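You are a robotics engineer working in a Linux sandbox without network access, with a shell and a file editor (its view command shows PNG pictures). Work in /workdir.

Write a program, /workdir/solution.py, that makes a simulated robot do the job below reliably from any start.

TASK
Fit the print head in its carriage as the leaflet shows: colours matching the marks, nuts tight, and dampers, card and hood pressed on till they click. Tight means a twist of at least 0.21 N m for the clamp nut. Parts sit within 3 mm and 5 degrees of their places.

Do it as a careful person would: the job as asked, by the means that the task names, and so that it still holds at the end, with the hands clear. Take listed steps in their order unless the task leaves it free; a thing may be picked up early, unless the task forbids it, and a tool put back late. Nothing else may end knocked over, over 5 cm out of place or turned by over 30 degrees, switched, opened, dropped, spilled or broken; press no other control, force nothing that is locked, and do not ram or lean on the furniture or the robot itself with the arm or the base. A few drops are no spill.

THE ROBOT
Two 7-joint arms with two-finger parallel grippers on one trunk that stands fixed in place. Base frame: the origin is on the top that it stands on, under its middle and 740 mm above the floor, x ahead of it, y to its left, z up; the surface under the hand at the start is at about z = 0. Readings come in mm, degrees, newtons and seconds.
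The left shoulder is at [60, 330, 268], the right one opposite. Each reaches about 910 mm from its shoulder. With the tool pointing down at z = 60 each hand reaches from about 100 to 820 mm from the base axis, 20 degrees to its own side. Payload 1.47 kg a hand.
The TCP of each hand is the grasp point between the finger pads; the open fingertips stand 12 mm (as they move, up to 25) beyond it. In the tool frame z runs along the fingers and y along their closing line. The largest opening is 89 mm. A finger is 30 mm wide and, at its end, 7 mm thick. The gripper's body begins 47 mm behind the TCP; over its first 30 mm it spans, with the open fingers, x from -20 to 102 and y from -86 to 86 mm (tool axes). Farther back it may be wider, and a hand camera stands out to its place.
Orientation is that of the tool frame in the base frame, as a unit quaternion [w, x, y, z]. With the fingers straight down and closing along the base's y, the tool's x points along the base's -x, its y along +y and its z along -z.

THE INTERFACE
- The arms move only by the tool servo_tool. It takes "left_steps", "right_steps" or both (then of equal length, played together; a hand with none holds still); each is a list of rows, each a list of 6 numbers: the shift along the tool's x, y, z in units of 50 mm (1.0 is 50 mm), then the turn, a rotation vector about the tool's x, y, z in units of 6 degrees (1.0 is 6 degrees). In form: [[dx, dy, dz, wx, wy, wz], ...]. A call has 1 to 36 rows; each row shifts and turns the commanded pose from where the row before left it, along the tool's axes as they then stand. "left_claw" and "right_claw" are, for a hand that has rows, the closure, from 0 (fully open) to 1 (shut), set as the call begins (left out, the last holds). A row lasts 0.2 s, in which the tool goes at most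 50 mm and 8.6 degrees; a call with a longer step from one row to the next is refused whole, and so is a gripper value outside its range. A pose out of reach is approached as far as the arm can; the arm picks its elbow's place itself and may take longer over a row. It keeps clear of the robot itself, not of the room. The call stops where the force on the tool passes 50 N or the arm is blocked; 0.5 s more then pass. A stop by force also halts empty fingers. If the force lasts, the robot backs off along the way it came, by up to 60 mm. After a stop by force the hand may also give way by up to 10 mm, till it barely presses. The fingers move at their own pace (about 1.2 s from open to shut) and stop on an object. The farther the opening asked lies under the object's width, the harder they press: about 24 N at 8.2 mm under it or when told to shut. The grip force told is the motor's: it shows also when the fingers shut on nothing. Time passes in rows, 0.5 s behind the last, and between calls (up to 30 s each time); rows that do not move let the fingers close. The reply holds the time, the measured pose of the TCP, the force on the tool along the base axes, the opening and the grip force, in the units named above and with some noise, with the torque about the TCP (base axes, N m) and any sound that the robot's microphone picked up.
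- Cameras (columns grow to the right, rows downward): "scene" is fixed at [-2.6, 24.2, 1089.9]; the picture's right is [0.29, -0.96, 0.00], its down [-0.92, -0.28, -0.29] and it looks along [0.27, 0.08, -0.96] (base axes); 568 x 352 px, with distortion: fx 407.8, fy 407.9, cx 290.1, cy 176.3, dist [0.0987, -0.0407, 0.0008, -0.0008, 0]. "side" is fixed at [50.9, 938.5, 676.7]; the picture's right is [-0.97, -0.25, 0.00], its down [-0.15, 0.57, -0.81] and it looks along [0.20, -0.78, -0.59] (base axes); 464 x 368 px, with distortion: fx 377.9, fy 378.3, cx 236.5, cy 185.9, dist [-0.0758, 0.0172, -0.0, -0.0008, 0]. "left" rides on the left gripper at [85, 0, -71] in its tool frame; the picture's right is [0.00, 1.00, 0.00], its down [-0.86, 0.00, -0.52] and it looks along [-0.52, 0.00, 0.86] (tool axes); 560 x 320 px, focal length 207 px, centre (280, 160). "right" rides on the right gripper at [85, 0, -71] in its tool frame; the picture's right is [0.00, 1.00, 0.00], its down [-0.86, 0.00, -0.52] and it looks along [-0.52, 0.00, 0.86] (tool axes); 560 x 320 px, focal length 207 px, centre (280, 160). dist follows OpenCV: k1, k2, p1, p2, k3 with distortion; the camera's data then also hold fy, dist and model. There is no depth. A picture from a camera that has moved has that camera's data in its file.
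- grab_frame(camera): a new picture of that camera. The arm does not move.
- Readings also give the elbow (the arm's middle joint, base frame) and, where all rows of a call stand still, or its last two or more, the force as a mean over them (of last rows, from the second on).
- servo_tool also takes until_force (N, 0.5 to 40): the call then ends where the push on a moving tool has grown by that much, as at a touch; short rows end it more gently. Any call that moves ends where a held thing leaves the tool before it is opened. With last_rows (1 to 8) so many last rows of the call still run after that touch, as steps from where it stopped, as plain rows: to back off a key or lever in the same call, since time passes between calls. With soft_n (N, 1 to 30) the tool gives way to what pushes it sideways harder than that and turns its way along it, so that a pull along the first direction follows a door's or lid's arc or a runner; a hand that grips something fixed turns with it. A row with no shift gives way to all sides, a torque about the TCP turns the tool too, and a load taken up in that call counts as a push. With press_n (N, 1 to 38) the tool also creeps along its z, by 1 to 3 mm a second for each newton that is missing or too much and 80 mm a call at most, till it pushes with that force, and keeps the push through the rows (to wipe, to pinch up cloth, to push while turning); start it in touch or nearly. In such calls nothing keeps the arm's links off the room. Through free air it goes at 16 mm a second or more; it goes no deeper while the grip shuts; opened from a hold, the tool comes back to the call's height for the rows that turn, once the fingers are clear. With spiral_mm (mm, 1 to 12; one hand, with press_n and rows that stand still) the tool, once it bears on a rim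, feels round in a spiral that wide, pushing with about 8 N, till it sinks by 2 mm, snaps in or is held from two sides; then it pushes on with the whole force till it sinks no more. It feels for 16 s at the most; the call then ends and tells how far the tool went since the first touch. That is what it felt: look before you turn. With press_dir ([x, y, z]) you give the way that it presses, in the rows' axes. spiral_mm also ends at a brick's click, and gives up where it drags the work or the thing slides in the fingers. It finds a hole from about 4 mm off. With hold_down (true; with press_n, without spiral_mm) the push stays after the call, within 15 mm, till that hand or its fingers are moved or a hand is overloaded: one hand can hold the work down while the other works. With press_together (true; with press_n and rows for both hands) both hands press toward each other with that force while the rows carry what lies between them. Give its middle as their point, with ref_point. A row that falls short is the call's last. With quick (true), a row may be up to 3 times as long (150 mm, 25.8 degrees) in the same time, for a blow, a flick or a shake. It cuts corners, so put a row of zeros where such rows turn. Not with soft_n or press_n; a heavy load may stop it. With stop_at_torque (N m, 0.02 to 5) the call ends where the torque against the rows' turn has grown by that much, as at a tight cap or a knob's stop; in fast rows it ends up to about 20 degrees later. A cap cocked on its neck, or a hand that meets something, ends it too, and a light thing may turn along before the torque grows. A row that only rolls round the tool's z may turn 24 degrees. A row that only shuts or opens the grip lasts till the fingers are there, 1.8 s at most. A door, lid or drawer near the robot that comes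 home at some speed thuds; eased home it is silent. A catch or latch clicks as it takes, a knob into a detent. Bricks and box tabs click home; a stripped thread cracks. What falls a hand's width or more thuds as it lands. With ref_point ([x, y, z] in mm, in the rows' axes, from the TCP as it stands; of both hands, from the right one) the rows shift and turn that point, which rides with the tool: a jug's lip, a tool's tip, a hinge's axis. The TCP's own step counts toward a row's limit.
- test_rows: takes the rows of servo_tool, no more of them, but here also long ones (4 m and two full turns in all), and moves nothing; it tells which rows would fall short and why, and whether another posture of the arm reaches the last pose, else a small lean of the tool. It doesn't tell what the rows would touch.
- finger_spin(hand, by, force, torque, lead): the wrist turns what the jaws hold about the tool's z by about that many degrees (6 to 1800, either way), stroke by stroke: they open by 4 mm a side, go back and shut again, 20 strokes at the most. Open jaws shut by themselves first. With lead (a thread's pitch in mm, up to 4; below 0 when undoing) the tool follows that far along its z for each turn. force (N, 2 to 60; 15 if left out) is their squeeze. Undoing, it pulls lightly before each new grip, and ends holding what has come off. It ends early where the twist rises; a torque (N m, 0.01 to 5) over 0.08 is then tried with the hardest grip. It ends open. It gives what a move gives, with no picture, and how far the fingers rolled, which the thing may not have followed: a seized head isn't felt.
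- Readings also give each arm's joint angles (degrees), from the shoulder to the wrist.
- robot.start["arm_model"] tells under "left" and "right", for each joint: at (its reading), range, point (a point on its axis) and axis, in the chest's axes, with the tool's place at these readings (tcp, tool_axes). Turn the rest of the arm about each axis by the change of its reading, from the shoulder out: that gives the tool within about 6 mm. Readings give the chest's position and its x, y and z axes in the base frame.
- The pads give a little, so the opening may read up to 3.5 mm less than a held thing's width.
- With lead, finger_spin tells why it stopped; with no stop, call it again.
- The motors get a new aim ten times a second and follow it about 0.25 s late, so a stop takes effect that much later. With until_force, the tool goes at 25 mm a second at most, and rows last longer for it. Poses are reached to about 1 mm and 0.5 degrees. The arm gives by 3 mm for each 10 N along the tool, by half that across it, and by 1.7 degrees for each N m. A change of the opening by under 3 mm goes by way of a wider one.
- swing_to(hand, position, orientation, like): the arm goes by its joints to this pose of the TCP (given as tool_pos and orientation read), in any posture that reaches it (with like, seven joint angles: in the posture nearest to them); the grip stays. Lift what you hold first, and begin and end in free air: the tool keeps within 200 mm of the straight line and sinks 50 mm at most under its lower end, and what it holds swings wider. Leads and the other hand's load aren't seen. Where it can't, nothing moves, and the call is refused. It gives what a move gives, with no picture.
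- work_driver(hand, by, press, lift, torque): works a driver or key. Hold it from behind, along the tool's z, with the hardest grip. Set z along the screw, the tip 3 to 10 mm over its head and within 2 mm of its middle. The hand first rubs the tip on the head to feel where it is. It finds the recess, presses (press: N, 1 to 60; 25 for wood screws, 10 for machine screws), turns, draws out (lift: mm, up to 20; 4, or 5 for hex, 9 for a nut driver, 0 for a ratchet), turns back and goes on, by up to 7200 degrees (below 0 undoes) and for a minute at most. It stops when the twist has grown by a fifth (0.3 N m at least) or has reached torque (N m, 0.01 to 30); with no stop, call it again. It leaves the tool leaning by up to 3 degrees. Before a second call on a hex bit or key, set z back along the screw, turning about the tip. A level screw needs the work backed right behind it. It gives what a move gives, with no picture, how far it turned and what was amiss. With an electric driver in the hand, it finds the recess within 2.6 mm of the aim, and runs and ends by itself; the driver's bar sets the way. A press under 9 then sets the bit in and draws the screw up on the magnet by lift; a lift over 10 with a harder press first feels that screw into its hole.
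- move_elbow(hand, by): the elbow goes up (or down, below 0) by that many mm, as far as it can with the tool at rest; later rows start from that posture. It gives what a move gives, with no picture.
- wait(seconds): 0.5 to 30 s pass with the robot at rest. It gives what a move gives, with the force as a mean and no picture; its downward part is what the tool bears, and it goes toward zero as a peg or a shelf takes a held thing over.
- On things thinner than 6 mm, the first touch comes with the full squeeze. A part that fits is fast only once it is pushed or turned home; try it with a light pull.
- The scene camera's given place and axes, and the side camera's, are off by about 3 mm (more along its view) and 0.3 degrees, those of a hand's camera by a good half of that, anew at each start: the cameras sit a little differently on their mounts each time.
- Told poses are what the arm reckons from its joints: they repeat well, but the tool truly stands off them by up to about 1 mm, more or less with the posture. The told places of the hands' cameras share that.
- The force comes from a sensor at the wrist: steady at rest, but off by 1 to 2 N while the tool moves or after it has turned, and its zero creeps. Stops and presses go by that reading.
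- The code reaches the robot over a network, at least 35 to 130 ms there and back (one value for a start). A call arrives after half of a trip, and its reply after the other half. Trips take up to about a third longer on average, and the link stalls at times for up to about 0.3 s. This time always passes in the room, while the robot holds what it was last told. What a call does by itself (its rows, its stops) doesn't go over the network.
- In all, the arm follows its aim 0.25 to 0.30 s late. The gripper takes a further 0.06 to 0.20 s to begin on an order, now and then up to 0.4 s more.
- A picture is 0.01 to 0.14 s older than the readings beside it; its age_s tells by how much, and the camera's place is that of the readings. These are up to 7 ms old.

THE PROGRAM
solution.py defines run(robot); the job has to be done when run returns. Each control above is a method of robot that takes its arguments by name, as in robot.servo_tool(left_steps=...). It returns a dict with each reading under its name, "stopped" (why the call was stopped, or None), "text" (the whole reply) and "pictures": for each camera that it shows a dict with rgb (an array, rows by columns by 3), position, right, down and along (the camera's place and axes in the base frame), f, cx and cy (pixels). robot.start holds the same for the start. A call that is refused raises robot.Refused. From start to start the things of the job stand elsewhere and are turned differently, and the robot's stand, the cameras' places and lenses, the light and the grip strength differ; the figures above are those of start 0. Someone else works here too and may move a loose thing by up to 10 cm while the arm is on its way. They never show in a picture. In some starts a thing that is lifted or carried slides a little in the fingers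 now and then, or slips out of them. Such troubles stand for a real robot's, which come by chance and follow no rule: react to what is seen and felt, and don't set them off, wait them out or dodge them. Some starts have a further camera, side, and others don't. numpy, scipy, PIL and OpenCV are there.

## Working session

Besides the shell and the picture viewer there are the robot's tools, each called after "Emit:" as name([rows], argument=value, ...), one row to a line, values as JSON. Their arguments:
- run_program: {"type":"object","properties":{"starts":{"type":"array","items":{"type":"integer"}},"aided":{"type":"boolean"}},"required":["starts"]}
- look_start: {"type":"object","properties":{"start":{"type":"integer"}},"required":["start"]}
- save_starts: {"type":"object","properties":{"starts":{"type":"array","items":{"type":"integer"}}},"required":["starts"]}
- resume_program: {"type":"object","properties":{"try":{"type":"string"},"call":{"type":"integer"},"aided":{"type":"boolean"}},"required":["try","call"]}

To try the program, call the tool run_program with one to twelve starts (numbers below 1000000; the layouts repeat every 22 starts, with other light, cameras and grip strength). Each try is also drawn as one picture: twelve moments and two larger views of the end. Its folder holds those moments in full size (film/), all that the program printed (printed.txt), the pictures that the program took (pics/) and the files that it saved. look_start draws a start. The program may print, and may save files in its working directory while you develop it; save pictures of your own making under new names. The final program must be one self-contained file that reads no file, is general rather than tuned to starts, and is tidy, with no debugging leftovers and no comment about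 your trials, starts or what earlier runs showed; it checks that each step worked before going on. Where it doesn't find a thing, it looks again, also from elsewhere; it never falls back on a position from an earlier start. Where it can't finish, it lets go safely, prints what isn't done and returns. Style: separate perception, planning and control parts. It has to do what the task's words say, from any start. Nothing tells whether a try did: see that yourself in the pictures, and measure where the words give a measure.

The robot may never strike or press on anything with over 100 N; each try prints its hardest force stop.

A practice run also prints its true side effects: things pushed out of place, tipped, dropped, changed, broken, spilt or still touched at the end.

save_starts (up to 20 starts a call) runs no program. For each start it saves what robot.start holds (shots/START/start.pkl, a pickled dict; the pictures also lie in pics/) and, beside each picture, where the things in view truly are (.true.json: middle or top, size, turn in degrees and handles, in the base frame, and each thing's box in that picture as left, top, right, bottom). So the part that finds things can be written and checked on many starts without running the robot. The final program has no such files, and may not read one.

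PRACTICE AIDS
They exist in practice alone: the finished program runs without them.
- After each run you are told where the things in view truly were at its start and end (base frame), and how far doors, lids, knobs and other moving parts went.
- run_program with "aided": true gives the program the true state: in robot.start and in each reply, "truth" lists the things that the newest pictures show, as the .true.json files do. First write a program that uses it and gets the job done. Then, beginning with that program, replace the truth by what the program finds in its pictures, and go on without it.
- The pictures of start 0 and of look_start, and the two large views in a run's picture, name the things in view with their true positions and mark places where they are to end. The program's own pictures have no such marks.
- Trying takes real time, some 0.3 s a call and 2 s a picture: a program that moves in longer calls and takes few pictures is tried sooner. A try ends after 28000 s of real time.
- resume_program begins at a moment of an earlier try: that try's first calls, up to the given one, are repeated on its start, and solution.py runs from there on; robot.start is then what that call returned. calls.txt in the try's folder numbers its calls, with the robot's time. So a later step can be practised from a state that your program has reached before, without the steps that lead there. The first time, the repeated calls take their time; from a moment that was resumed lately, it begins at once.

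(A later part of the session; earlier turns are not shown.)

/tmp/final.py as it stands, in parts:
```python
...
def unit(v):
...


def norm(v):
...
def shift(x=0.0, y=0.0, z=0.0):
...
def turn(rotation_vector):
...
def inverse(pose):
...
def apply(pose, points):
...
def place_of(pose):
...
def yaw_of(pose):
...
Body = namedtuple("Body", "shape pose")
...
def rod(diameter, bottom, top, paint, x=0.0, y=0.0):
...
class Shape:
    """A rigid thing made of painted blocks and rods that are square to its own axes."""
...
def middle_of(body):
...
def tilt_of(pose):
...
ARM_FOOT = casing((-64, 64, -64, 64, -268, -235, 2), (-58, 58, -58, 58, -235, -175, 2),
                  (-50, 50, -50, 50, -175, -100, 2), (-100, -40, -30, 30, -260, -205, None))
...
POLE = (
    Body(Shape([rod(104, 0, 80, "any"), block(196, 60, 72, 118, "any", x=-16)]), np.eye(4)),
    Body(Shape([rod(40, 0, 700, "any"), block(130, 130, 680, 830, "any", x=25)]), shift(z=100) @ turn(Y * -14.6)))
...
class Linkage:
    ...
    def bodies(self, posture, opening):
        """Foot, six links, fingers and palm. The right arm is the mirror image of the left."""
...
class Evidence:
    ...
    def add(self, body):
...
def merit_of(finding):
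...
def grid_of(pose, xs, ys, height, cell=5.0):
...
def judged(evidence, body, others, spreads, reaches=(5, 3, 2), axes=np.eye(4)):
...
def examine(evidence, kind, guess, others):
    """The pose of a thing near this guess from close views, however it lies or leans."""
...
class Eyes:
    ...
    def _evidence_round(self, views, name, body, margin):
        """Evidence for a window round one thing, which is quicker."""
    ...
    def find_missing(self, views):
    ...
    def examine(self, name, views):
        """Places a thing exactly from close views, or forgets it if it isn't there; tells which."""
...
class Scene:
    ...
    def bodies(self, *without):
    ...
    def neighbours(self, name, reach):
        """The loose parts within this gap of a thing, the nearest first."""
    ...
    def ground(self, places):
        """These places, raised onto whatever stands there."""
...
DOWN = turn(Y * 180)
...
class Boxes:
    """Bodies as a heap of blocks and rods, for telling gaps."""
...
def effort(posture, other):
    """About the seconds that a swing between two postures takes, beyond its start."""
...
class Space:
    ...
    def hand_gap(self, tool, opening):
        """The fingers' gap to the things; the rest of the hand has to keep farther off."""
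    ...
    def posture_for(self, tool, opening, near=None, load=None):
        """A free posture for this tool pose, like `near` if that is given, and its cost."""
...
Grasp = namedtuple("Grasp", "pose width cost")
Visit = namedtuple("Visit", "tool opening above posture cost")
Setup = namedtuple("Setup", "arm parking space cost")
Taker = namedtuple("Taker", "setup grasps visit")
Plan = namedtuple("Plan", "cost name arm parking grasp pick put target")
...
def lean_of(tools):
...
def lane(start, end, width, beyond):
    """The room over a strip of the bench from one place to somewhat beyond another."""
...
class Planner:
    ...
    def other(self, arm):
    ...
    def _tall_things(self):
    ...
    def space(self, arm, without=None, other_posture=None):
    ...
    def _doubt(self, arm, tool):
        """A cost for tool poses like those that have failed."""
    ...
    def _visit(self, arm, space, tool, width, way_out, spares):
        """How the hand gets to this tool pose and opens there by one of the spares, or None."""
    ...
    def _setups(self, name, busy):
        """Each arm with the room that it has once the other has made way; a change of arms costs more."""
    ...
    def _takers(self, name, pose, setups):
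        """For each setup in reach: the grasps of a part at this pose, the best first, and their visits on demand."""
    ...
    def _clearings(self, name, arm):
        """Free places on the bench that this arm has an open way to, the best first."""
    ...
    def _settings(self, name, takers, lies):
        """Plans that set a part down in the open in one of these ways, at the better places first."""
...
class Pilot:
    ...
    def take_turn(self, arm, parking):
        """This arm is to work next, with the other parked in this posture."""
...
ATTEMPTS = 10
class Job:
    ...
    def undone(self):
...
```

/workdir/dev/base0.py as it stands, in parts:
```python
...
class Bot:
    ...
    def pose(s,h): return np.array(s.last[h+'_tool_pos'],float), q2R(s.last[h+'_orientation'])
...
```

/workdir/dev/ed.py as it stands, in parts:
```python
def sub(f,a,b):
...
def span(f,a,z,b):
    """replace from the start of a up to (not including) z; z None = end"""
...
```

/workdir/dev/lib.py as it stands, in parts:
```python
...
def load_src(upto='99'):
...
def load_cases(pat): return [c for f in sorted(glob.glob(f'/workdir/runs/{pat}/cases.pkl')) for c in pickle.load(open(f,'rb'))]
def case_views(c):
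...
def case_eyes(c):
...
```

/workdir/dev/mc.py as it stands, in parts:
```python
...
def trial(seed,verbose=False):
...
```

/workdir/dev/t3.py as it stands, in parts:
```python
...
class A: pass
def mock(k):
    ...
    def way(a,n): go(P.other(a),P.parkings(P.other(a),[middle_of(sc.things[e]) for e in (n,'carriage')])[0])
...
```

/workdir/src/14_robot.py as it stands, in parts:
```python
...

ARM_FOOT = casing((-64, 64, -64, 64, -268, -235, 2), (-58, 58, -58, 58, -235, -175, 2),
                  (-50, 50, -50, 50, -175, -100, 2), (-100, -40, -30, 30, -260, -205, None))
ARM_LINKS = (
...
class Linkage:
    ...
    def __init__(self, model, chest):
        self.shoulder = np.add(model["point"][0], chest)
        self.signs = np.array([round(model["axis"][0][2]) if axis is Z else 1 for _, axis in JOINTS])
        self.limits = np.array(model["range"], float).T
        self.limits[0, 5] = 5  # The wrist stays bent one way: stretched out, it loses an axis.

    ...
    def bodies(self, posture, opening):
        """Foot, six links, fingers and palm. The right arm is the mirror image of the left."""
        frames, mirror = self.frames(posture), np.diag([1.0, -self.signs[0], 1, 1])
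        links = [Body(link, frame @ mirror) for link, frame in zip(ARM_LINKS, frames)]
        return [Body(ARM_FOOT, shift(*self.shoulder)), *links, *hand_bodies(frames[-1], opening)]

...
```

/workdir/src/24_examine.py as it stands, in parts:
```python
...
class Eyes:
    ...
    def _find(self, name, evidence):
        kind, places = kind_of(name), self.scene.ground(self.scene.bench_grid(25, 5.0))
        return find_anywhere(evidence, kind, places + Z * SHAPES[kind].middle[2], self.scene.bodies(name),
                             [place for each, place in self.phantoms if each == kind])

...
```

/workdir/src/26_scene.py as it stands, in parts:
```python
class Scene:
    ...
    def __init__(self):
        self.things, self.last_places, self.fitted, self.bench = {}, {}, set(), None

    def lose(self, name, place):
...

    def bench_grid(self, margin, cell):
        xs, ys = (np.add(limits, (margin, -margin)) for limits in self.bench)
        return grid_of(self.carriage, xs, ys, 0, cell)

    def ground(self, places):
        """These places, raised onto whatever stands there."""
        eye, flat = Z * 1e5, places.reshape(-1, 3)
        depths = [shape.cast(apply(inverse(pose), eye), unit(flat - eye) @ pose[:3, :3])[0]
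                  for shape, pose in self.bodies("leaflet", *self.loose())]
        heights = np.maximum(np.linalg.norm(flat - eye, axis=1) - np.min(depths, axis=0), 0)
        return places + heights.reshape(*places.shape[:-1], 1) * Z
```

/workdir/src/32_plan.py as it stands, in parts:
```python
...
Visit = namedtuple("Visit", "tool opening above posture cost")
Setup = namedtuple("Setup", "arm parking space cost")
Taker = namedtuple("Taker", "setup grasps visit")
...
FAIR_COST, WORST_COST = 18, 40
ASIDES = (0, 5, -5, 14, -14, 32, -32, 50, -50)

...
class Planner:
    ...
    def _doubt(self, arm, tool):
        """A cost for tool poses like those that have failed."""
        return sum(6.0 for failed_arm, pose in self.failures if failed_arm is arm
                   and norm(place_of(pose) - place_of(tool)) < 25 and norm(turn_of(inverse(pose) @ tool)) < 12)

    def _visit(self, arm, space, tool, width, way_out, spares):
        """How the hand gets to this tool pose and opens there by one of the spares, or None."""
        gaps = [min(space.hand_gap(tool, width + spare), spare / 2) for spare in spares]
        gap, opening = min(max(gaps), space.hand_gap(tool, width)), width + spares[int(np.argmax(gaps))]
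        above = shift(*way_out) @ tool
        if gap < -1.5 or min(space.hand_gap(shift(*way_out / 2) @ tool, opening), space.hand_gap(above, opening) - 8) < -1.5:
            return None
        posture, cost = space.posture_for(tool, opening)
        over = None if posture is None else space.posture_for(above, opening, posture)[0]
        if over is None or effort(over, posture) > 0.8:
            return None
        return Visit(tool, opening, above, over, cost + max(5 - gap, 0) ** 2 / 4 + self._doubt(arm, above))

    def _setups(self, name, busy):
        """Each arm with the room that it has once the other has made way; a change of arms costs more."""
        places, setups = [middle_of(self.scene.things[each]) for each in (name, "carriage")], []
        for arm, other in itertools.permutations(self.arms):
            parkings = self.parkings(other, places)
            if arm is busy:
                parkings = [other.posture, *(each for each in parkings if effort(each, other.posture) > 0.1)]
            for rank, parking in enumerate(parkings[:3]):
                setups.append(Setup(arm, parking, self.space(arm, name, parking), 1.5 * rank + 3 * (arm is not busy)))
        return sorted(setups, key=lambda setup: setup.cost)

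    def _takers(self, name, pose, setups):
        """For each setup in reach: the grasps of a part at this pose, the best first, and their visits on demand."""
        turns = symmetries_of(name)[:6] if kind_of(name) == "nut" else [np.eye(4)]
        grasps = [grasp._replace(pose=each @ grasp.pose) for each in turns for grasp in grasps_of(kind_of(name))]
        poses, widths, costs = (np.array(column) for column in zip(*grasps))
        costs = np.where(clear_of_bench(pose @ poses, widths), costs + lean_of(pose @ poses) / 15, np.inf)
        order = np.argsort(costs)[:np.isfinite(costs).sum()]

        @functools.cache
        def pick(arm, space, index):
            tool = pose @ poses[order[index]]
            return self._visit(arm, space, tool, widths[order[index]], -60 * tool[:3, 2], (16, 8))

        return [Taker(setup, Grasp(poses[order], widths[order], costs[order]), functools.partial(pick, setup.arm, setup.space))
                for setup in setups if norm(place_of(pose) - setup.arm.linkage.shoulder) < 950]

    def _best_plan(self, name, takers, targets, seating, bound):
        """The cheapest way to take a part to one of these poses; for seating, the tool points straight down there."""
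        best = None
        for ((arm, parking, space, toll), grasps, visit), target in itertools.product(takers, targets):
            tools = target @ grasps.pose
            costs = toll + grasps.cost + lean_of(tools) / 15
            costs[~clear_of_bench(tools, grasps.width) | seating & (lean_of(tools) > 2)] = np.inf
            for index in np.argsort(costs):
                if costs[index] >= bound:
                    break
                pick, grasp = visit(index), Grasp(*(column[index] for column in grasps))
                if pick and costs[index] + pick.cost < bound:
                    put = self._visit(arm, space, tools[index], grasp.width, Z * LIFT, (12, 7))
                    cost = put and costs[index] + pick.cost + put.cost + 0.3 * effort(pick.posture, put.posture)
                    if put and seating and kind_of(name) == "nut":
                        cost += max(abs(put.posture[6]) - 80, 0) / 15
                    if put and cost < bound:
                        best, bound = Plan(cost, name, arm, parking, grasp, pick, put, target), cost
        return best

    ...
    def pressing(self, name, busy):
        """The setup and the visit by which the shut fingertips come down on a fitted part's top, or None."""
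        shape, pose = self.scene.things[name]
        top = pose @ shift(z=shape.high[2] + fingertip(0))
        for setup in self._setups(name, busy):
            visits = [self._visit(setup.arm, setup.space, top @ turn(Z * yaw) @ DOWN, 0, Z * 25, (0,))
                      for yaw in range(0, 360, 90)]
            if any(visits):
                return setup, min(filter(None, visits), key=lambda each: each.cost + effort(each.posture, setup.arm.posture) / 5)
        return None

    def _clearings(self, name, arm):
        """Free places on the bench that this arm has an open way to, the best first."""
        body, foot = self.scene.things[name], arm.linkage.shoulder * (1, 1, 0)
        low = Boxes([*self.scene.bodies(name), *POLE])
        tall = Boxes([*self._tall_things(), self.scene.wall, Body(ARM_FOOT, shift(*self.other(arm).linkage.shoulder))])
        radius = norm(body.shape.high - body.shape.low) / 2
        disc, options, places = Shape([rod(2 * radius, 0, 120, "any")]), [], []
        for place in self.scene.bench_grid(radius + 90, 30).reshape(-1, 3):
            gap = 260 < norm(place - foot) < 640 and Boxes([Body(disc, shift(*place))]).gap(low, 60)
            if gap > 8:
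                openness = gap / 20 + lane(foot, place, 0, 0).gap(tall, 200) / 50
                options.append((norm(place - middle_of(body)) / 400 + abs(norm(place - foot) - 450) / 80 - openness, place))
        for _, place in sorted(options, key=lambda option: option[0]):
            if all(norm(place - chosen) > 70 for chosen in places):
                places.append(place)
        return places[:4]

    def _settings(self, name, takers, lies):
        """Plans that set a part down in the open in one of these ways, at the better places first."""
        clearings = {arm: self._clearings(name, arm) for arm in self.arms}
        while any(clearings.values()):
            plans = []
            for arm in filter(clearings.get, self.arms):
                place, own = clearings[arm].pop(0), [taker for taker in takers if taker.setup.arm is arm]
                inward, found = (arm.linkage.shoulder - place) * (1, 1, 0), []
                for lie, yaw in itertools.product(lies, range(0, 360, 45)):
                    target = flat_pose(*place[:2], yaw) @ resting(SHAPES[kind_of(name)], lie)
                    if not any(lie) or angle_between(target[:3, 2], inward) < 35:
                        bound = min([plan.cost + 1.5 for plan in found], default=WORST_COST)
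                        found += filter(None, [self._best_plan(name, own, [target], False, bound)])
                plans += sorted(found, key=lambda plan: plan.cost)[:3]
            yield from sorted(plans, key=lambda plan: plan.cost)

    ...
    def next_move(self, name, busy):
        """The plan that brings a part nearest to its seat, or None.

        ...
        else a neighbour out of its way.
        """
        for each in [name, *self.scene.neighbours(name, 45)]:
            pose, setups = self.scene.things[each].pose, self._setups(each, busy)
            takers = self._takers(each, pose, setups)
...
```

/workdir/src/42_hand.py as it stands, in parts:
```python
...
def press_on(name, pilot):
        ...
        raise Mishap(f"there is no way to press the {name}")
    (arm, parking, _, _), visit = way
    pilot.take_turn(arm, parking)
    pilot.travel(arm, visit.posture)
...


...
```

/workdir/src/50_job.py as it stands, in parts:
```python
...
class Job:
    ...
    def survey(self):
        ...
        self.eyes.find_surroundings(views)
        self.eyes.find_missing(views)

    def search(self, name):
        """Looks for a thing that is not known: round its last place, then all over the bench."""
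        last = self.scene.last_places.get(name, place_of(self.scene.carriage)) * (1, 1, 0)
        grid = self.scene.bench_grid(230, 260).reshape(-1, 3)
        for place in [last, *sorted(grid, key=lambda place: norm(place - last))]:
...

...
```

View /workdir/v/m.png

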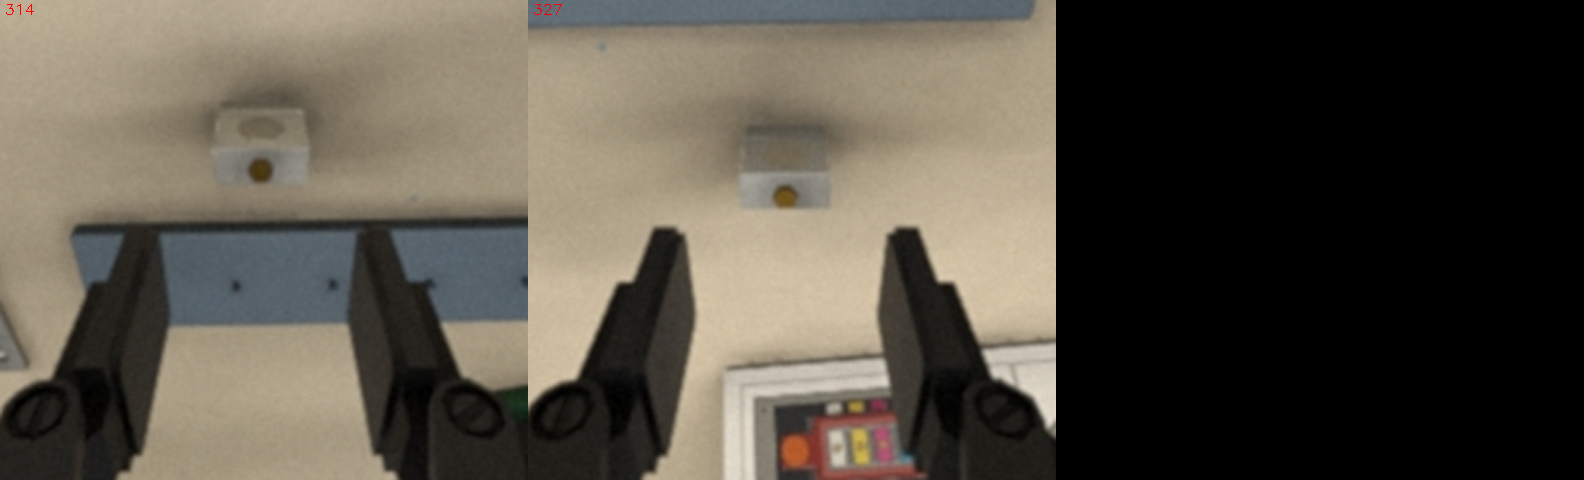

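```bash
cd /workdir && cat src/20_view.py; grep -n "PAINT" -B1 -A14 src/10_shape.py | sed -n 1,40p; cat dev/collect.py
```

```text
# ======================================================================================
# Perception
# ======================================================================================

Sight = namedtuple("Sight", "depth colour paint normal owner glassy")


def bench_colour(rgb):
    """The colour of the bench: of the wide pale areas in a picture, it is the warmest."""
    pixels = rgb.reshape(-1, 3)
    pixels = pixels[(pixels[:, 1] >= 0.45 * np.percentile(pixels[:, 1], 90))]
    tints = np.log((pixels[:, ::2] + 1) / (pixels[:, 1:2] + 1))
    reds, blues = np.arange(-0.1, 0.3, 0.01), np.arange(-0.45, 0.1, 0.01)
    counts = cv2.GaussianBlur(np.histogram2d(*tints.T, bins=(reds, blues))[0], None, 1.2)
    peaks = (counts == cv2.dilate(counts, np.ones((3, 3)))) & (counts > 0.05 * counts.max())
    red, blue = np.unravel_index((peaks * counts * np.exp((reds[1:, None] - blues[1:]) / 0.07)).argmax(), counts.shape)
    distances = np.linalg.norm(tints - [reds[red] + 0.005, blues[blue] + 0.005], axis=1)
    chosen = distances < distances.min() + 0.03
    red, blue = np.median(tints[chosen], axis=0)
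    return np.float32(np.percentile(pixels[chosen, 1], 65) * np.exp([red, 0, blue]))


def even_out(rgb):
    """Scales a picture so that the bench has its own colour everywhere, whatever the light."""
    small = cv2.resize(rgb, None, fx=0.25, fy=0.25, interpolation=cv2.INTER_AREA).astype(np.float32)
    overall = bench_colour(small)
    logs, light = np.log((small + 1) / (overall + 1)), np.zeros_like(small)
    for tint_spread, level_spread, width in ((0.04, 0.3, 14), (0.025, 0.12, 9), (0.02, 0.07, 7)):
        rest = logs - light
        level = rest.mean(2, keepdims=True)
        weight = np.exp(-0.5 * (((rest - level) / tint_spread) ** 2).sum(2) - 0.5 * (level[..., 0] / level_spread) ** 2)
        total = cv2.GaussianBlur(weight, None, width)[..., None] + 0.02
        light += cv2.GaussianBlur(rest * weight[..., None], None, width) / total
    return rgb * cv2.resize(PALETTE[0] / overall * np.exp(-light), rgb.shape[1::-1])


def looks_of(name):
    """The colours that a paint takes in light and shade, and with a sheen on it."""
    darkest, brightest, sheen, warmth = LIGHTING.get(name, (0.4, 1.2, 60, 1.4))
    shade, sheen, warmth, tint = (axis.reshape(-1, 1) for axis in np.meshgrid(
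        np.linspace(darkest, brightest, 60), np.linspace(-sheen / 3, sheen, 12), np.linspace(0, warmth, 4), (0, 0.5, 1)))
    lit = PALETTE[PAINT[name]] * shade * np.minimum(shade, 1) ** (warmth * [-0.11, 0, 0.19])
    colours = np.maximum(lit + sheen * (PALETTE[0] / PALETTE[0].mean()) ** tint, 0)
    return colours * 255 / np.maximum(colours.max(1, keepdims=True), 255)


@functools.lru_cache(maxsize=None)
def match_table():
    """How well each colour, in steps of 3, matches each paint, from 0 to 1."""
    colours = np.indices((86, 86, 86)).reshape(3, -1).T * 3 + 1
    level = colours.mean(1)
    table = np.ones((len(PAINTS), len(colours)), np.float16)
    for name in PAINTS.keys() - {"any", "print"}:
        unlike = np.ones((86, 86, 86), bool)
        unlike[tuple((looks_of(name).T / 3).astype(int))] = False
        spread = 2.5 + 0.016 * level + 0.06 * max(np.ptp(PAINTS[name]) - 40, 0)
        table[PAINT[name]] = np.exp(-0.5 * (3 * distance_transform_edt(unlike).ravel() / spread) ** 2)
    table[PAINT["bench"]] *= np.interp(level / PALETTE[0].mean(), (0.5, 0.7, 0.9), (0.1, 0.5, 1))
    table[PAINT["print"]] = np.interp(level, (120, 160), (1, 0))
    return table


class View:
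    """A picture with its camera; `robot` holds the robot's own bodies as they stood then."""

    def __init__(self, picture, camera=None, mount=np.eye(4), robot=()):
        self.told = np.eye(4)
        axes = np.column_stack([picture["right"], picture["down"], picture["along"]])
        self.told[:3, :3] = Rotation.from_matrix(axes).as_matrix()
        self.told[:3, 3] = picture["position"]
        self.camera, self.pose = camera, self.told @ mount
        self.focal = np.array([picture["f"], picture.get("fy", picture["f"])])
        self.centre = np.array([picture["cx"], picture["cy"]]) - 0.5
        rgb = np.ascontiguousarray(picture["rgb"])
        self.valid = np.ones(rgb.shape[:2], bool)
        if picture.get("dist") is not None:
            lens = np.array([[self.focal[0], 0, self.centre[0]], [0, self.focal[1], self.centre[1]], [0, 0, 1]])
            distortion = np.asarray(picture["dist"], float)
            rgb = cv2.undistort(rgb, lens, distortion)
            self.valid = cv2.undistort(self.valid.astype(np.float32), lens, distortion) > 0.99
        self.rgb = even_out(rgb)
        self.size = np.array(rgb.shape[1::-1])
        self.robot = [body for body in robot if self.window(body) is not None]

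    def codes(self):
        """Each pixel's column in the match table."""
        steps = self.rgb * (85.0 / np.maximum(self.rgb.max(2, keepdims=True), 255))
        return steps.astype(np.int32) @ np.int32([86 * 86, 86, 1])

    def window(self, body, margin=0):
        """Left, top, right and bottom of the part of the picture where a body may show, or None."""
        corners = apply(body.pose, body.shape.corners)
        if (apply(inverse(self.pose), corners)[:, 2] < 1).all():
            return None
        pixels = self.project(corners)
        low = np.maximum(pixels.min(0) - margin, 0).astype(int)
        high = np.minimum(pixels.max(0) + margin + 2, self.size).astype(int)
        return (*low, *high) if (high > low).all() else None

    def near(self, body, others):
        """Those of the other bodies, and of the robot's, that may touch this one in the picture."""
        left, top, right, bottom = self.window(body, 3)
        windows = [(other, self.window(other)) for other in [*others, *self.robot]]
        return [other for other, w in windows if w and w[0] < right and w[2] > left and w[1] < bottom and w[3] > top]

    @property
    def eye(self):
        return place_of(self.pose)

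    def project(self, points):
        local = apply(inverse(self.pose), points)
        return local[..., :2] / np.maximum(local[..., 2:], 1.0) * self.focal + self.centre

    def rays(self, pixels):
        flat = (np.asarray(pixels, float) - self.centre) / self.focal
        return unit(np.concatenate([flat, np.ones_like(flat[..., :1])], axis=-1)) @ self.pose[:3, :3].T

    def on_level(self, pixels, height):
        rays = self.rays(pixels)
        return self.eye + rays * (height - self.eye[2]) / np.minimum(rays[..., 2:], -1e-3)

    def shows(self, pixels, margin=0.0):
        return ((pixels >= margin) & (pixels <= self.size - 1 - margin)).all(-1)

    def sample(self, pixels, image=None):
        """Values at an array of pixel positions with two leading dimensions."""
        return cv2.remap(self.rgb if image is None else image, pixels.astype(np.float32), None,
                         cv2.INTER_LINEAR, borderMode=cv2.BORDER_REPLICATE)

    def expect(self, bodies, pixels):
        """What these pixels would show with these bodies on the bench; owner -1 is the bench."""
        rays = self.rays(pixels)
        count = len(rays)
        depth, glass = np.full(count, 5000.0), np.full(count, np.inf)
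        paint, normal = np.zeros(count, int), np.tile(Z, (count, 1))
        owner, glass_owner = np.full(count, -1), np.full(count, -1)
        for index, (shape, pose) in enumerate(bodies):
            distance, colour, face, pane = shape.cast(apply(inverse(pose), self.eye), rays @ pose[:3, :3])
            closer = distance < depth
            depth[closer], paint[closer], owner[closer] = distance[closer], colour[closer], index
            normal[closer] = face[closer] @ pose[:3, :3].T
            glass_owner[pane < glass] = index
            glass = np.minimum(glass, pane)
        upward = np.clip(normal[:, 2:], -0.5, 1)
        colour = PALETTE[paint] * (np.array([0.7, 0.67, 0.62]) * (1 - upward) + upward)
        glassy = glass < depth
        colour[glassy] = 0.45 * colour[glassy] + 0.55 * PALETTE[PAINT["glass"]]
        owner[glassy] = glass_owner[glassy]
        return Sight(depth, colour, paint, normal, owner, glassy)


class Outline:
    """The edges of one body that a view should show, and where the picture has them."""

    def __init__(self, view, body, others):
        self.view = view
        shape, pose = body
        eye = apply(inverse(pose), view.eye)
        pixel = norm(eye - shape.middle) / view.focal[0]
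        points, tangents = shape.edges(eye, 2.0 ** round(math.log2(max(3 * pixel, norm(shape.high - shape.low) / 70))))
        self.points, self.tangents = points, tangents
        pixels, normals = self.project(pose)
        seen = view.shows(pixels, 3) & (apply(inverse(view.pose) @ pose, points)[:, 2] > 10)
        bodies = [body, *others]
        seen[seen] = view.expect(bodies, pixels[seen]).depth > np.linalg.norm(points[seen] - eye, axis=1) - 0.6
        pixels, normals = pixels[seen], normals[seen]
        before, after = view.expect(bodies, pixels - 0.6 * normals), view.expect(bodies, pixels + 0.6 * normals)
        step = after.colour - before.colour
        self.contrast = np.linalg.norm(step, axis=1)
        keep = (self.contrast > 14) & ((before.owner == 0) | (after.owner == 0))
        keep &= (before.paint != PAINT["any"]) & (after.paint != PAINT["any"])
        self.crease = ((before.paint == after.paint) & (before.glassy == after.glassy))[keep]
        self.glossy = (np.isin(before.paint, GLOSSY) | np.isin(after.paint, GLOSSY))[keep]
        self.points, self.tangents = points[seen][keep], tangents[seen][keep]
        self.step, self.contrast = unit(step[keep]), self.contrast[keep]
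        self.sides = np.stack([before.colour[keep], after.colour[keep]], axis=1)
        self.found, self.normals, self.weights = None, None, None

    def project(self, pose):
        pixels = self.view.project(apply(pose, self.points))
        along = self.view.project(apply(pose, self.points + 0.1 * self.tangents)) - pixels
        return pixels, unit(along[:, ::-1] * [1, -1] + 1e-12)

    def search(self, pose, reach):
        """Finds each edge within `reach` pixels of where this pose puts it."""
        pixels, self.normals = self.project(pose)
        offsets = np.arange(-reach - 1.5, reach + 1.6, 0.5)
        line = pixels[:, None] + offsets[:, None] * self.normals[:, None]
        along = self.normals[:, None, ::-1] * [1, -1]
        profile = sum(self.view.sample(line + k * along) for k in (-1, 0, 1)) / 3
        change = profile[:, 4:] + profile[:, 3:-1] - profile[:, 1:-3] - profile[:, :-4]
        right_way = np.einsum("nkc,nc->nk", change, self.step) / 1.5
        wrong_way = np.sqrt(np.maximum((change ** 2).sum(2) / 1.5 ** 2 - right_way ** 2, 0))
        offsets, middle = offsets[3:-3], right_way[:, 1:-1]
        peak = (middle >= right_way[:, :-2]) & (middle > right_way[:, 2:])
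        strength = np.clip((middle - 0.5 * wrong_way[:, 1:-1] - 3) / (0.4 * self.contrast[:, None] + 4), 0, 1.3) * peak
        strength /= np.maximum(1, middle / (2 * self.contrast[:, None] + 20)) ** 2
        best = (strength * np.exp(-0.5 * (offsets / reach) ** 2)).argmax(1)
        rows = np.arange(len(best))
        a, b, c = (right_way[rows, best + k] for k in range(3))
        fraction = np.clip(0.5 * (a - c) / np.minimum(a - 2 * b + c, -1e-6), -0.5, 0.5)
        self.found = pixels + (offsets[best] + 0.5 * fraction)[:, None] * self.normals
        self.weights = np.minimum(strength[rows, best], 1) * self.worth()

    def worth(self):
        return np.minimum(self.contrast / 60, 1) * np.where(self.crease | self.glossy, 0.4, 1)

    def errors(self, pose, camera=None):
        local = apply(inverse(self.view.pose if camera is None else camera) @ pose, self.points)
        pixels = local[:, :2] / np.maximum(local[:, 2:], 1.0) * self.view.focal + self.view.centre
        return ((pixels - self.found) * self.normals).sum(1)


def robust_solve(errors, weights, values, spreads, scale):
    """Gauss-Newton with outliers weighted down; `spreads` is how far each value may be from zero."""
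    for _ in range(3):
        error = errors(values)
        slopes = np.column_stack([(errors(values + 0.01 * step) - error) / 0.01 for step in np.eye(len(values))])
        weight = weights / (1 + (error / scale) ** 2) ** 2
        prior = 1 / np.asarray(spreads, float) ** 2
        values = values - np.linalg.solve(slopes.T @ (slopes * weight[:, None]) + np.diag(prior),
                                          slopes.T @ (weight * error) + prior * values)
    return values



def refine(views, body, others, spreads, reaches=(5, 3, 2), axes=np.eye(4)):
    """Fits a body's edges to the views. It may shift and turn along these axes by about the spreads.

    Gives the body and the share of its edges that the views bear out.
    """
    pivot = axes.copy()
    pivot[:3, 3] = apply(body.pose, body.shape.middle)
    values, support = np.zeros(6), 0.0

    def posed(values):
        return pivot @ nudge(values) @ inverse(pivot) @ body.pose

    def errors(values):
        pose = posed(values)
        return np.concatenate([outline.errors(pose) for outline in outlines])

    for reach in reaches:
        outlines = outlines_of(views, Body(body.shape, posed(values)), others, reach)
        if not outlines:
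            return body, 0.0
        weights = np.concatenate([outline.weights for outline in outlines])
        values = robust_solve(errors, weights, values, np.maximum(spreads, 1e-3), max(0.7, reach / 2.5))
        support = weights @ np.exp(-0.5 * errors(values) ** 2) / (sum(o.worth().sum() for o in outlines) + 2)
    return Body(body.shape, posed(values)), support


def outlines_of(views, body, others, reach):
    outlines = [Outline(view, body, view.near(body, others)) for view in views if view.window(body)]
    outlines = [outline for outline in outlines if len(outline.points) > 3]
    for outline in outlines:
        outline.search(body.pose, reach)
    return outlines


def calibrate(views, body, body_spreads, mount_spreads):
    """How one camera truly sits on its mount, from its views of a body, and that body's pose."""
    values = np.zeros(12)

    def errors(values):
        pose, mount = body.pose @ nudge(values), nudge(values[6:])
        return np.concatenate([outline.errors(pose, outline.view.told @ mount) for outline in outlines])

    for reach in (8, 6, 4, 3, 2, 2):
        outlines = outlines_of(views, Body(body.shape, body.pose @ nudge(values)), (), reach)
        if not outlines:
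            break
        weights = np.concatenate([outline.weights for outline in outlines])
        values = robust_solve(errors, weights, values, np.maximum([*body_spreads, *mount_spreads], 1e-3),
                              max(0.7, reach / 2.5))
        for view in views:
            view.pose = view.told @ nudge(values[6:])
    return nudge(values[6:]), Body(body.shape, body.pose @ nudge(values))
25-# Colours of upward faces in a picture that is scaled so that the bench has its own colour.
26:PAINTS = {
27-    "bench": (190, 175, 148), "dark": (62, 62, 64), "black": (50, 49, 48), "steel": (185, 183, 178),
28-    "cream": (212, 205, 185), "grey": (140, 142, 145), "red": (178, 48, 35), "orange": (218, 115, 52),
29-    "cyan": (55, 150, 205), "magenta": (205, 70, 135), "yellow": (222, 190, 55), "white": (218, 215, 208),
30-    "green": (62, 135, 78), "brass": (175, 135, 45), "glass": (155, 150, 143), "slate": (108, 122, 135),
31-    "label": (208, 203, 192), "paper": (200, 196, 186), "print": (95, 85, 80), "any": (128, 128, 128),
32-}
33-# Darkest and brightest shade, sheen, and warmth of the shade, for the paints that have little colour.
34-LIGHTING = {
35-    "bench": (0.5, 1.08, 0, 0.2), "dark": (0.4, 1.1, 45, 1), "black": (0.4, 1, 70, 1), "steel": (0.55, 1.4, 10, 1),
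36-    "cream": (0.8, 1.25, 10, 1), "grey": (0.55, 1.15, 20, 1.3), "white": (0.65, 1.2, 10, 1.1),
37-    "glass": (0.7, 1.2, 15, 1), "label": (0.6, 1.2, 10, 1.6), "paper": (0.75, 1.25, 10, 1), "slate": (0.6, 1.2, 25, 0.6),
38-}
39:PAINT = {name: index for index, name in enumerate(PAINTS)}
40:GLOSSY, DARK = [PAINT["steel"], PAINT["brass"]], [PAINT["black"], PAINT["dark"], PAINT["grey"]]
41:PALETTE = np.array(list(PAINTS.values()), np.float32)
42-
43-
44-class Shape:
45-    """A rigid thing made of painted blocks and rods that are square to its own axes."""
46-
47-    def __init__(self, solids):
48-        self.solids = solids
49-        self.lows = np.array([s.low for s in solids], float)
50-        self.highs = np.array([s.high for s in solids], float)
51-        self.centres, self.halves = (self.lows + self.highs) / 2, (self.highs - self.lows) / 2
52-        self.radial = np.array([np.zeros(3) if s.axis is None else 1 - np.eye(3)[s.axis] for s in solids])
53:        self.paints = np.array([PAINT[s.paint] for s in solids])
54-        self.low, self.high = self.lows.min(0), self.highs.max(0)
55-        self.middle = (self.low + self.high) / 2
56-        self.corners = box_corners(self.low, self.high)
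57-        self.hulls = [self._hull(s) for s in solids]
58-        self.points = np.vstack(self.hulls)
59-        self._edges = {}
60-
61-    @staticmethod
62-    def _circle(solid, count):
63-        """Unit vectors round a rod's axis, with that axis and the rod's radius."""
64-        a, b, axis = np.roll(np.eye(3), 2 - solid.axis, axis=0)
# replay a run with ITS OWN solution.py and collect perception cases as plain data
import sys,pickle,numpy as np,io,contextlib
class Stop(Exception): pass
class Play:
    class Refused(Exception): pass
    def __init__(s,st,calls): s.start=st; s.calls=calls; s.i=0
    def __getattr__(s,name):
        def call(**k):
            if s.i>=len(s.calls) or s.calls[s.i][0]!=name: raise Stop(s.i,name)
            s.i+=1; r=s.calls[s.i-1][2]
            if isinstance(r,str): raise s.Refused(r)
            return r
        return call
for f in sys.argv[1:]:
    G={}; exec(open(f'{f}/solution.py').read(),G); st,calls=pickle.load(open(f'{f}/rec.pkl','rb')); P=Play(st,calls); cases=[]; E=G['Eyes']
    pic=G['Rig'].picture
    def picture(s,c): s.last=pic(s,c); return s.last
    G['Rig'].picture=picture; vw=E.view
    def view(s,c):
        v=vw(s,c); v.raw=dict(n=P.i,camera=c,picture=s.rig.last,arms={a.name:(a.posture,a.opening,a.tool) for a in s.rig.arms}); return v
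    E.view=view
    def hook(m):
        fn=getattr(E,m,None)
        def w(s,name,views,*a,**k):
            c=dict(run=f,what=m,name=name,views=[v.raw for v in (views if isinstance(views,list) else [views])],mounts=dict(s.mounts),things={n:b.pose for n,b in s.scene.things.items()},fitted=set(s.scene.fitted),bench=s.scene.bench,held=getattr(a[0],'pose',None) if a else None)
            r=fn(s,name,views,*a,**k); b=s.scene.things.get(name) if m=='examine' else r; c['result']=getattr(b,'pose',None); cases.append(c); return r
        if fn: setattr(E,m,w)
    for m in('examine','follow','just_gripped','slid','sits'): hook(m)
    with contextlib.redirect_stdout(io.StringIO()):
        try: G['_run'](P)
        except Exception as e: print(f,repr(e),file=sys.stderr)
    pickle.dump(cases,open(f'{f}/cases.pkl','wb'))
```

```bash
cd /workdir && export OMP_NUM_THREADS=1 OPENBLAS_NUM_THREADS=1 && ls runs/014_start80; (ls -d runs/014_* runs/013_start{45,49,50,55,57,59,63,65} | xargs -P2 -n1 python3 dev/collect.py > /tmp/col.txt 2>&1 &) ; python3 - <<'E'
exec(open('/workdir/dev/ed.py').read())
sub('14','''(-58, 58, -58, 58, -235, -175, 2),
                  (-50, 50, -50, 50, -175, -100, 2), (-100''','''(-59, 59, -59, 59, -235, -100, 2),
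                  (-100''')
sub('32','sum(6.0 for','sum(13.0 for')
sub('26','''        self.things, self.last_places, self.fitted, self.bench = {}, {}, set(), None
''','''        self.things, self.last_places, self.fitted = {}, {}, set()
        self.bench = self.footing = None
''')
sub('26','''    def bench_grid(self''','''    def note_footing(self, feet):
        """The bench surely reaches to under these feet and to under all that stands on it now."""
        points = np.vstack([apply(pose, shape.points) for shape, pose in [*feet, *self.bodies()]])
        self.footing = cv2.convexHull(points[np.abs(points[:, 2]) < 5, :2].astype(np.float32))

    def beyond_footing(self, place):
        return max(-cv2.pointPolygonTest(self.footing, place[:2].tolist(), True), 0)

    def bench_grid(self''')
sub('50','''        self.eyes.find_missing(views)

''','''        self.eyes.find_missing(views)
        self.scene.note_footing([arm.linkage.foot for arm in self.rig.arms])

''')
sub('14','''        self.signs = np.array''','''        self.foot = Body(ARM_FOOT, shift(*self.shoulder))
        self.signs = np.array''')
sub('14','[Body(ARM_FOOT, shift(*self.shoulder)), *links','[self.foot, *links')
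span('32','    def _clearings(self','    def _settings(self','''    def _clearings(self, name, arm):
        """Free places, well within the bench, that this arm has an open way to; the best first."""
        scene, body, foot = self.scene, self.scene.things[name], arm.linkage.shoulder * (1, 1, 0)
        low = Boxes([*scene.bodies(name), *POLE, self.other(arm).linkage.foot])
        tall = Boxes([*self._tall_things(), scene.wall, self.other(arm).linkage.foot])
        radius = norm(body.shape.high - body.shape.low) / 2
        disc, options, places = Shape([rod(2 * radius, 0, 120, "any")]), [], []
        for place in scene.bench_grid(radius + 60, 30).reshape(-1, 3):
            reach, beyond = norm(place - foot), scene.beyond_footing(place)
            gap = 260 < reach < 640 and beyond < 40 and Boxes([Body(disc, shift(*place))]).gap(low, 60)
            if gap > 8:
                openness = gap / 20 + lane(foot, place, 0, 0).gap(tall, 200) / 50
                remoteness = norm(place - middle_of(body)) / 400 + abs(reach - 450) / 80 + beyond / 40
                options.append((remoteness - openness, place))
        for _, place in sorted(options, key=lambda option: option[0]):
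            if all(norm(place - chosen) > 70 for chosen in places):
                places.append(place)
        return places[:8]

''')
E
python3 - <<'E'
exec(open('/workdir/dev/t3.py').read().split("if __name__")[0])
for k in range(22):
    sc,arms=mock(k); sc.note_footing([a.linkage.foot for a in arms]); p=apply(inverse(sc.carriage),np.c_[sc.footing[:,0],np.zeros(len(sc.footing))]); print(k,round(yaw_of(sc.carriage)),p.min(0)[:2].round(),p.max(0)[:2].round(),end=' | ')
E
python3 - <<'E'
import cv2,numpy as np
cv2.imwrite('/workdir/v/m.png',np.hstack([cv2.imread(f'/workdir/shots/{k}/pics/000_scene.png')[:330] for k in (13,1)]))
E
```

```text
calls.txt
film
film.png
pics
printed.txt
rec.pkl
solution.py
trace.txt
0 -90 [-359. -343.] [613. 219.] | 1 -45 [-634. -394.] [462. 213.] | 2 -45 [-634. -394.] [418. 237.] | 3 -90 [-353. -343.] [613. 212.] | 4 -90 [-347. -343.] [613. 266.] | 5 -45 [-634. -394.] [384. 204.] | 6 -135 [-387. -344.] [624. 248.] | 7 -90 [-499. -343.] [613. 219.] | 8 -135 [-390. -344.] [624. 248.] | 9 -90 [-299. -343.] [613. 238.] | 10 -90 [-358. -343.] [613. 239.] | 11 -135 [-277. -394.] [575. 230.] | 12 -90 [-411. -293.] [563. 202.] | 13 -135 [-465. -344.] [624. 248.] | 14 -135 [-372. -344.] [624. 248.] | 15 -135 [-334. -344.] [624. 304.] | 16 -90 [-340. -343.] [613. 288.] | 17 -135 [-351. -344.] [624. 248.] | 18 -90 [-331. -293.] [563. 249.] | 19 -135 [-409. -344.] [624. 333.] | 20 -45 [-634. -394.] [399. 228.] | 21 -45 [-634. -394.] [408. 198.] | 
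```

View /workdir/v/m.png

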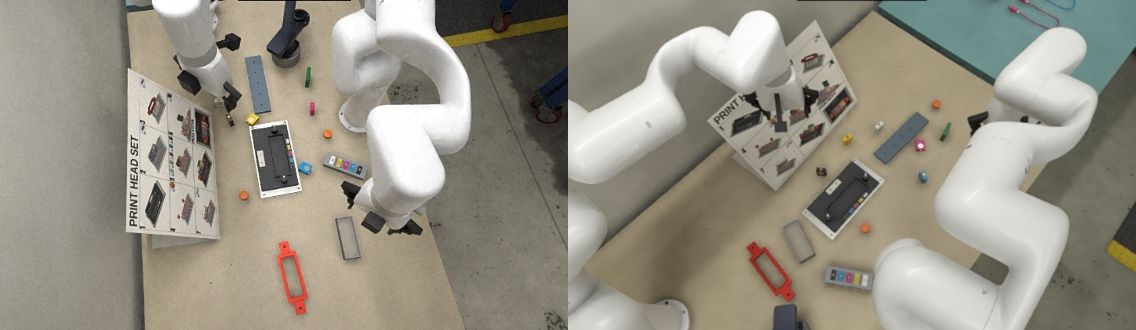

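```bash
cd /workdir && export OMP_NUM_THREADS=1 OPENBLAS_NUM_THREADS=1 && python3 - <<'E'
exec(open('/workdir/dev/ed.py').read())
span('26','    def note_footing(self','    def ground(self','''    def note_footing(self, feet):
        """The bench surely reaches as far as these feet and the things that stand on it now."""
        points = np.vstack([apply(pose, shape.points) for shape, pose in [*feet, *self.bodies()]])
        points = apply(inverse(self.carriage), points[np.abs(points[:, 2]) < 5])
        self.footing = [(column.min(), column.max()) for column in points.T[:2]]

    def grid(self, area, margin, cell):
        """Places over an area that is given by its limits along the carriage's x and y."""
        xs, ys = (np.add(limits, (margin, -margin)) for limits in area)
        return grid_of(self.carriage, xs, ys, 0, cell)

''')
sub('32','''        for place in scene.bench_grid(radius + 60, 30).reshape(-1, 3):
            reach, beyond = norm(place - foot), scene.beyond_footing(place)
            gap = 260 < reach < 640 and beyond < 40 and Boxes''','''        for place in scene.grid(scene.footing, radius + 20, 30).reshape(-1, 3):
            reach = norm(place - foot)
            gap = 260 < reach < 640 and Boxes''')
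sub('32',' + beyond / 40','')
sub('24','self.scene.bench_grid(25, 5.0)','self.scene.grid(self.scene.bench, 25, 5.0)')
sub('50','self.scene.bench_grid(230, 260)','self.scene.grid(self.scene.bench, 230, 260)')
E
grep -n bench_grid src/*; cat > /tmp/a.py <<'E'
exec(open('/workdir/dev/mc.py').read().split("if __name__=='__main__':\n    ATT")[0]); ATTEMPTS=3
trial(int(sys.argv[1]))
sc=job.scene; P=job.planner
for n,b in sc.things.items():
    if n not in sc.fitted: print(n,middle_of(b).round(),round(yaw_of(b.pose)),round(tilt_of(b.pose)),end='; ')
E
sleep 420; python3 /tmp/a.py 108; cat /tmp/col.txt
```

```text
108 FAIL the white could not be fitted sw65/160s cpu22  [ is no way to take the white]*3
carriage [ 379. -159.   28.] -45 0; leaflet [614.  79. 104.] -44 62; peg board [ 580. -346.    8.] -45 0; hood [ 264. -240.   19.] -53 0; white [ 620. -155.    7.] -43 90; card [ 393. -479.   23.] -92 0; runs/013_start45 TypeError('cannot unpack non-iterable int object')
```

```bash
cd /workdir && export OMP_NUM_THREADS=1 OPENBLAS_NUM_THREADS=1 && cat >> /tmp/a.py <<'E'
n=job.undone()[0]; print(); print(apply(inverse(sc.carriage),np.array([place_of(sc.things['leaflet'].pose),middle_of(sc.things[n])])), sc.things[n].pose[:3,2])
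st=P._setups(n,job.pilot.busy)
for t in P._takers(n,sc.things[n].pose,st):
    v=[(i,t.visit(i)) for i in range(len(t.grasps.cost))]; v=[(i,x) for i,x in v if x]
    print(t.setup.arm.name,t.setup.parking[:2],len(t.grasps.cost),len(v),max(t.setup.space.hand_gap(sc.things[n].pose@p,w+8) for p,w in zip(t.grasps.pose,t.grasps.width)),[(round(lean_of(x.tool)),round(x.cost),round(t.grasps.cost[i])) for i,x in v[:6]])
E
python3 /tmp/a.py 108 | tail -9
```

```text
carriage [ 379. -159.   28.] -45 0; leaflet [614.  79. 104.] -44 62; peg board [ 580. -346.    8.] -45 0; hood [ 264. -240.   19.] -53 0; white [ 620. -155.    7.] -43 90; card [ 393. -479.   23.] -92 0; 
[[ -0.53 227.92   0.  ]
 [166.98 188.8    6.95]] [ 0.73 -0.68  0.  ]
right [ 20. -35.] 122 0 -3.3890415677228845 []
right [100. -52.] 122 0 -3.3890415677228845 []
left [120. -52.] 122 0 -3.3890415677228845 []
right [140. -52.] 122 0 -3.3890415677228845 []
left [-40. -35.] 122 0 -3.3890415677228845 []
left [-80. -35.] 122 0 -3.3890415677228845 []
```

```bash
cd /workdir && export OMP_NUM_THREADS=1 OPENBLAS_NUM_THREADS=1 && python3 - <<'E'
exec(open('/workdir/dev/ed.py').read())
sub('32','Setup = namedtuple("Setup", "arm parking space cost")','Setup = namedtuple("Setup", "arm parking space cost leeway")')
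span('32','    def _visit(self','    def _setups(self','''    def _visit(self, setup, tool, width, way_out, spares):
        """How the hand gets to this tool pose and opens there by one of the spares, or None."""
        arm, space, above = setup.arm, setup.space, shift(*way_out) @ tool
        gaps = [min(space.hand_gap(tool, width + spare), spare / 2) for spare in spares]
        gap, opening = min(max(gaps), space.hand_gap(tool, width)), width + spares[int(np.argmax(gaps))]
        if (gap < -setup.leeway or space.hand_gap(shift(*way_out / 2) @ tool, opening) < -setup.leeway
                or space.hand_gap(above, opening) < 8 - setup.leeway):
            return None
        posture, cost = space.posture_for(tool, opening)
        over = None if posture is None else space.posture_for(above, opening, posture)[0]
        if over is None or effort(over, posture) > 0.8:
            return None
        return Visit(tool, opening, above, over, cost + max(5 - gap, 0) ** 2 / 4 + self._doubt(arm, above))

''')
sub('32','''    def _setups(self, name, busy):
        """Each arm with the room that it has once the other has made way; a change of arms costs more."""''','''    def _setups(self, name, busy, leeway=LEEWAYS[0]):
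        """Each arm with the room that it has once the other has made way; a change of arms costs more."""''')
sub('32','''                setups.append(Setup(arm, parking, self.space(arm, name, parking), 1.5 * rank + 3 * (arm is not busy)))
''','''                cost = 1.5 * rank + 3 * (arm is not busy)
                setups.append(Setup(arm, parking, self.space(arm, name, parking), cost, leeway))
''')
span('32','''        @functools.cache
        def pick(''','    def _best_plan','''        grasps = Grasp(poses[order], widths[order], costs[order])

        def pick(setup, index):
            tool = pose @ grasps.pose[index]
            return self._visit(setup, tool, grasps.width[index], -60 * tool[:3, 2], (16, 8))

        return [Taker(setup, grasps, functools.cache(functools.partial(pick, setup)))
                for setup in setups if norm(place_of(pose) - setup.arm.linkage.shoulder) < 950]

''')
sub('32','''np.isfinite(costs).sum()]

        grasps =''','''np.isfinite(costs).sum()]
        grasps =''')
sub('32','for ((arm, parking, space, toll), grasps, visit), target','for (setup, grasps, visit), target')
sub('32','costs = toll + grasps.cost','costs = setup.cost + grasps.cost')
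sub('32','self._visit(arm, space, tools[index]','self._visit(setup, tools[index]')
sub('32','Plan(cost, name, arm, parking, grasp','Plan(cost, name, setup.arm, setup.parking, grasp')
span('32','            visits = [self._visit(setup.arm','        return None\n\n    def _clear','''            visits = [self._visit(setup, top @ turn(Z * yaw) @ DOWN, 0, Z * 25, (0,)) for yaw in range(0, 360, 90)]
            if any(visits):
                now = setup.arm.posture
                return setup, min(filter(None, visits), key=lambda visit: visit.cost + effort(visit.posture, now) / 5)
''')
sub('42','''    (arm, parking, _, _), visit = way
    pilot.take_turn(arm, parking)''','''    setup, visit = way
    arm = setup.arm
    pilot.take_turn(arm, setup.parking)''')
sub('32','''        for each in [name, *self.scene.neighbours(name, 45)]:
            pose, setups = self.scene.things[each].pose, self._setups(each, busy)''','''        for leeway, each in itertools.product(LEEWAYS, [name, *self.scene.neighbours(name, 45)]):
            pose, setups = self.scene.things[each].pose, self._setups(each, busy, leeway)''')
sub('32','ASIDES = (','LEEWAYS = (1.5, 5.0)  # How far the hand may cut into its gaps: as a rule, and where there is no other way.\nASIDES = (')
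E
python3 dev/mc.py 108 145 & cat > dev/white.py <<'E'
exec(open('/workdir/dev/lib.py').read()); load_src('29')
R=np.random.default_rng(0); out={}
for c in load_cases('01[34]*'):
    n=c['name']
    if n not in sys.argv[1:] or c['what'] not in('examine','follow'): continue
    e=case_eyes(c); vs=case_views(c); b=e.scene.things[n]
    if middle_of(b)[2]>40 or c['what']=='examine' and c['result'] is None: continue
    for fake in(0,1):
        g=Body(b.shape,shift(*unit(R.normal(size=2))*R.uniform(45,80)*fake)@b.pose); e.scene.things[n]=g
        if c['what']=='examine':
            ev=e._evidence_round(vs,n,g,30)
            if not ev: continue
            f=examine(ev,n,g,e.scene.bodies(n))
        else: f=judged(e._evidence_round(vs,n,g,10),g,e.scene.bodies(n),(2,2,0,0,0,3))
        if not fake or norm(middle_of(f.body)-middle_of(b))>10: out.setdefault((n,c['what'],fake),[]).append((merit_of(f),f.likeness,f.support))
for k in sorted(out): print(*k,len(out[k]),*['%.2f(%.2f,%.2f)'%x for x in sorted(out[k],reverse=bool(k[2]))[:14]])
E
python3 dev/white.py white; wait
```

```text
white examine 0 19 0.46(0.76,0.40) 0.47(0.61,0.41) 0.50(0.48,0.51) 0.50(0.42,0.55) 0.50(0.32,0.63) 0.51(0.34,0.62) 0.51(0.47,0.53) 0.52(0.49,0.54) 0.53(0.46,0.57) 0.56(0.34,0.71) 0.56(0.48,0.60) 0.57(0.48,0.62) 0.58(0.50,0.62) 0.58(0.53,0.60)
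white examine 1 19 0.00(-0.53,0.13) 0.00(-0.56,0.45) 0.00(-0.57,0.20) 0.00(-0.62,0.01) 0.00(-0.62,0.13) 0.00(-0.63,0.05) 0.00(-0.69,0.06) 0.00(-0.71,0.02) 0.00(-0.74,0.02) 0.00(-0.75,0.05) 0.00(-0.76,0.03) 0.00(-0.76,0.05) 0.00(-0.78,0.01) 0.00(-0.79,0.04)
white follow 0 15 0.33(0.68,0.25) 0.46(0.24,0.63) 0.48(0.61,0.43) 0.50(0.57,0.47) 0.50(0.53,0.49) 0.52(0.77,0.48) 0.53(0.46,0.56) 0.54(0.69,0.52) 0.55(0.42,0.63) 0.56(0.57,0.55) 0.56(0.47,0.61) 0.58(0.57,0.58) 0.58(0.39,0.72) 0.60(0.52,0.63)
white follow 1 15 0.00(-0.36,0.03) 0.00(-0.52,0.08) 0.00(-0.54,0.02) 0.00(-0.70,0.07) 0.00(-0.77,0.06) 0.00(-0.77,0.01) 0.00(-0.77,0.02) 0.00(-0.78,0.04) 0.00(-0.78,0.01) 0.00(-0.78,0.03) 0.00(-0.79,0.00) 0.00(-0.79,0.03) 0.00(-0.80,0.02) 0.00(-0.82,0.00)
108 FAIL the white could not be fitted sw73/176s cpu44  [ is no way to take the white]*6
145 FAIL the nut 2 could not be fitted sw130/320s cpu92 nu>L11 nu>L10 nu>L10 nu>L10 nu>L10 nu>L11 Rother*28 [swing_to was refused: other]*6
```

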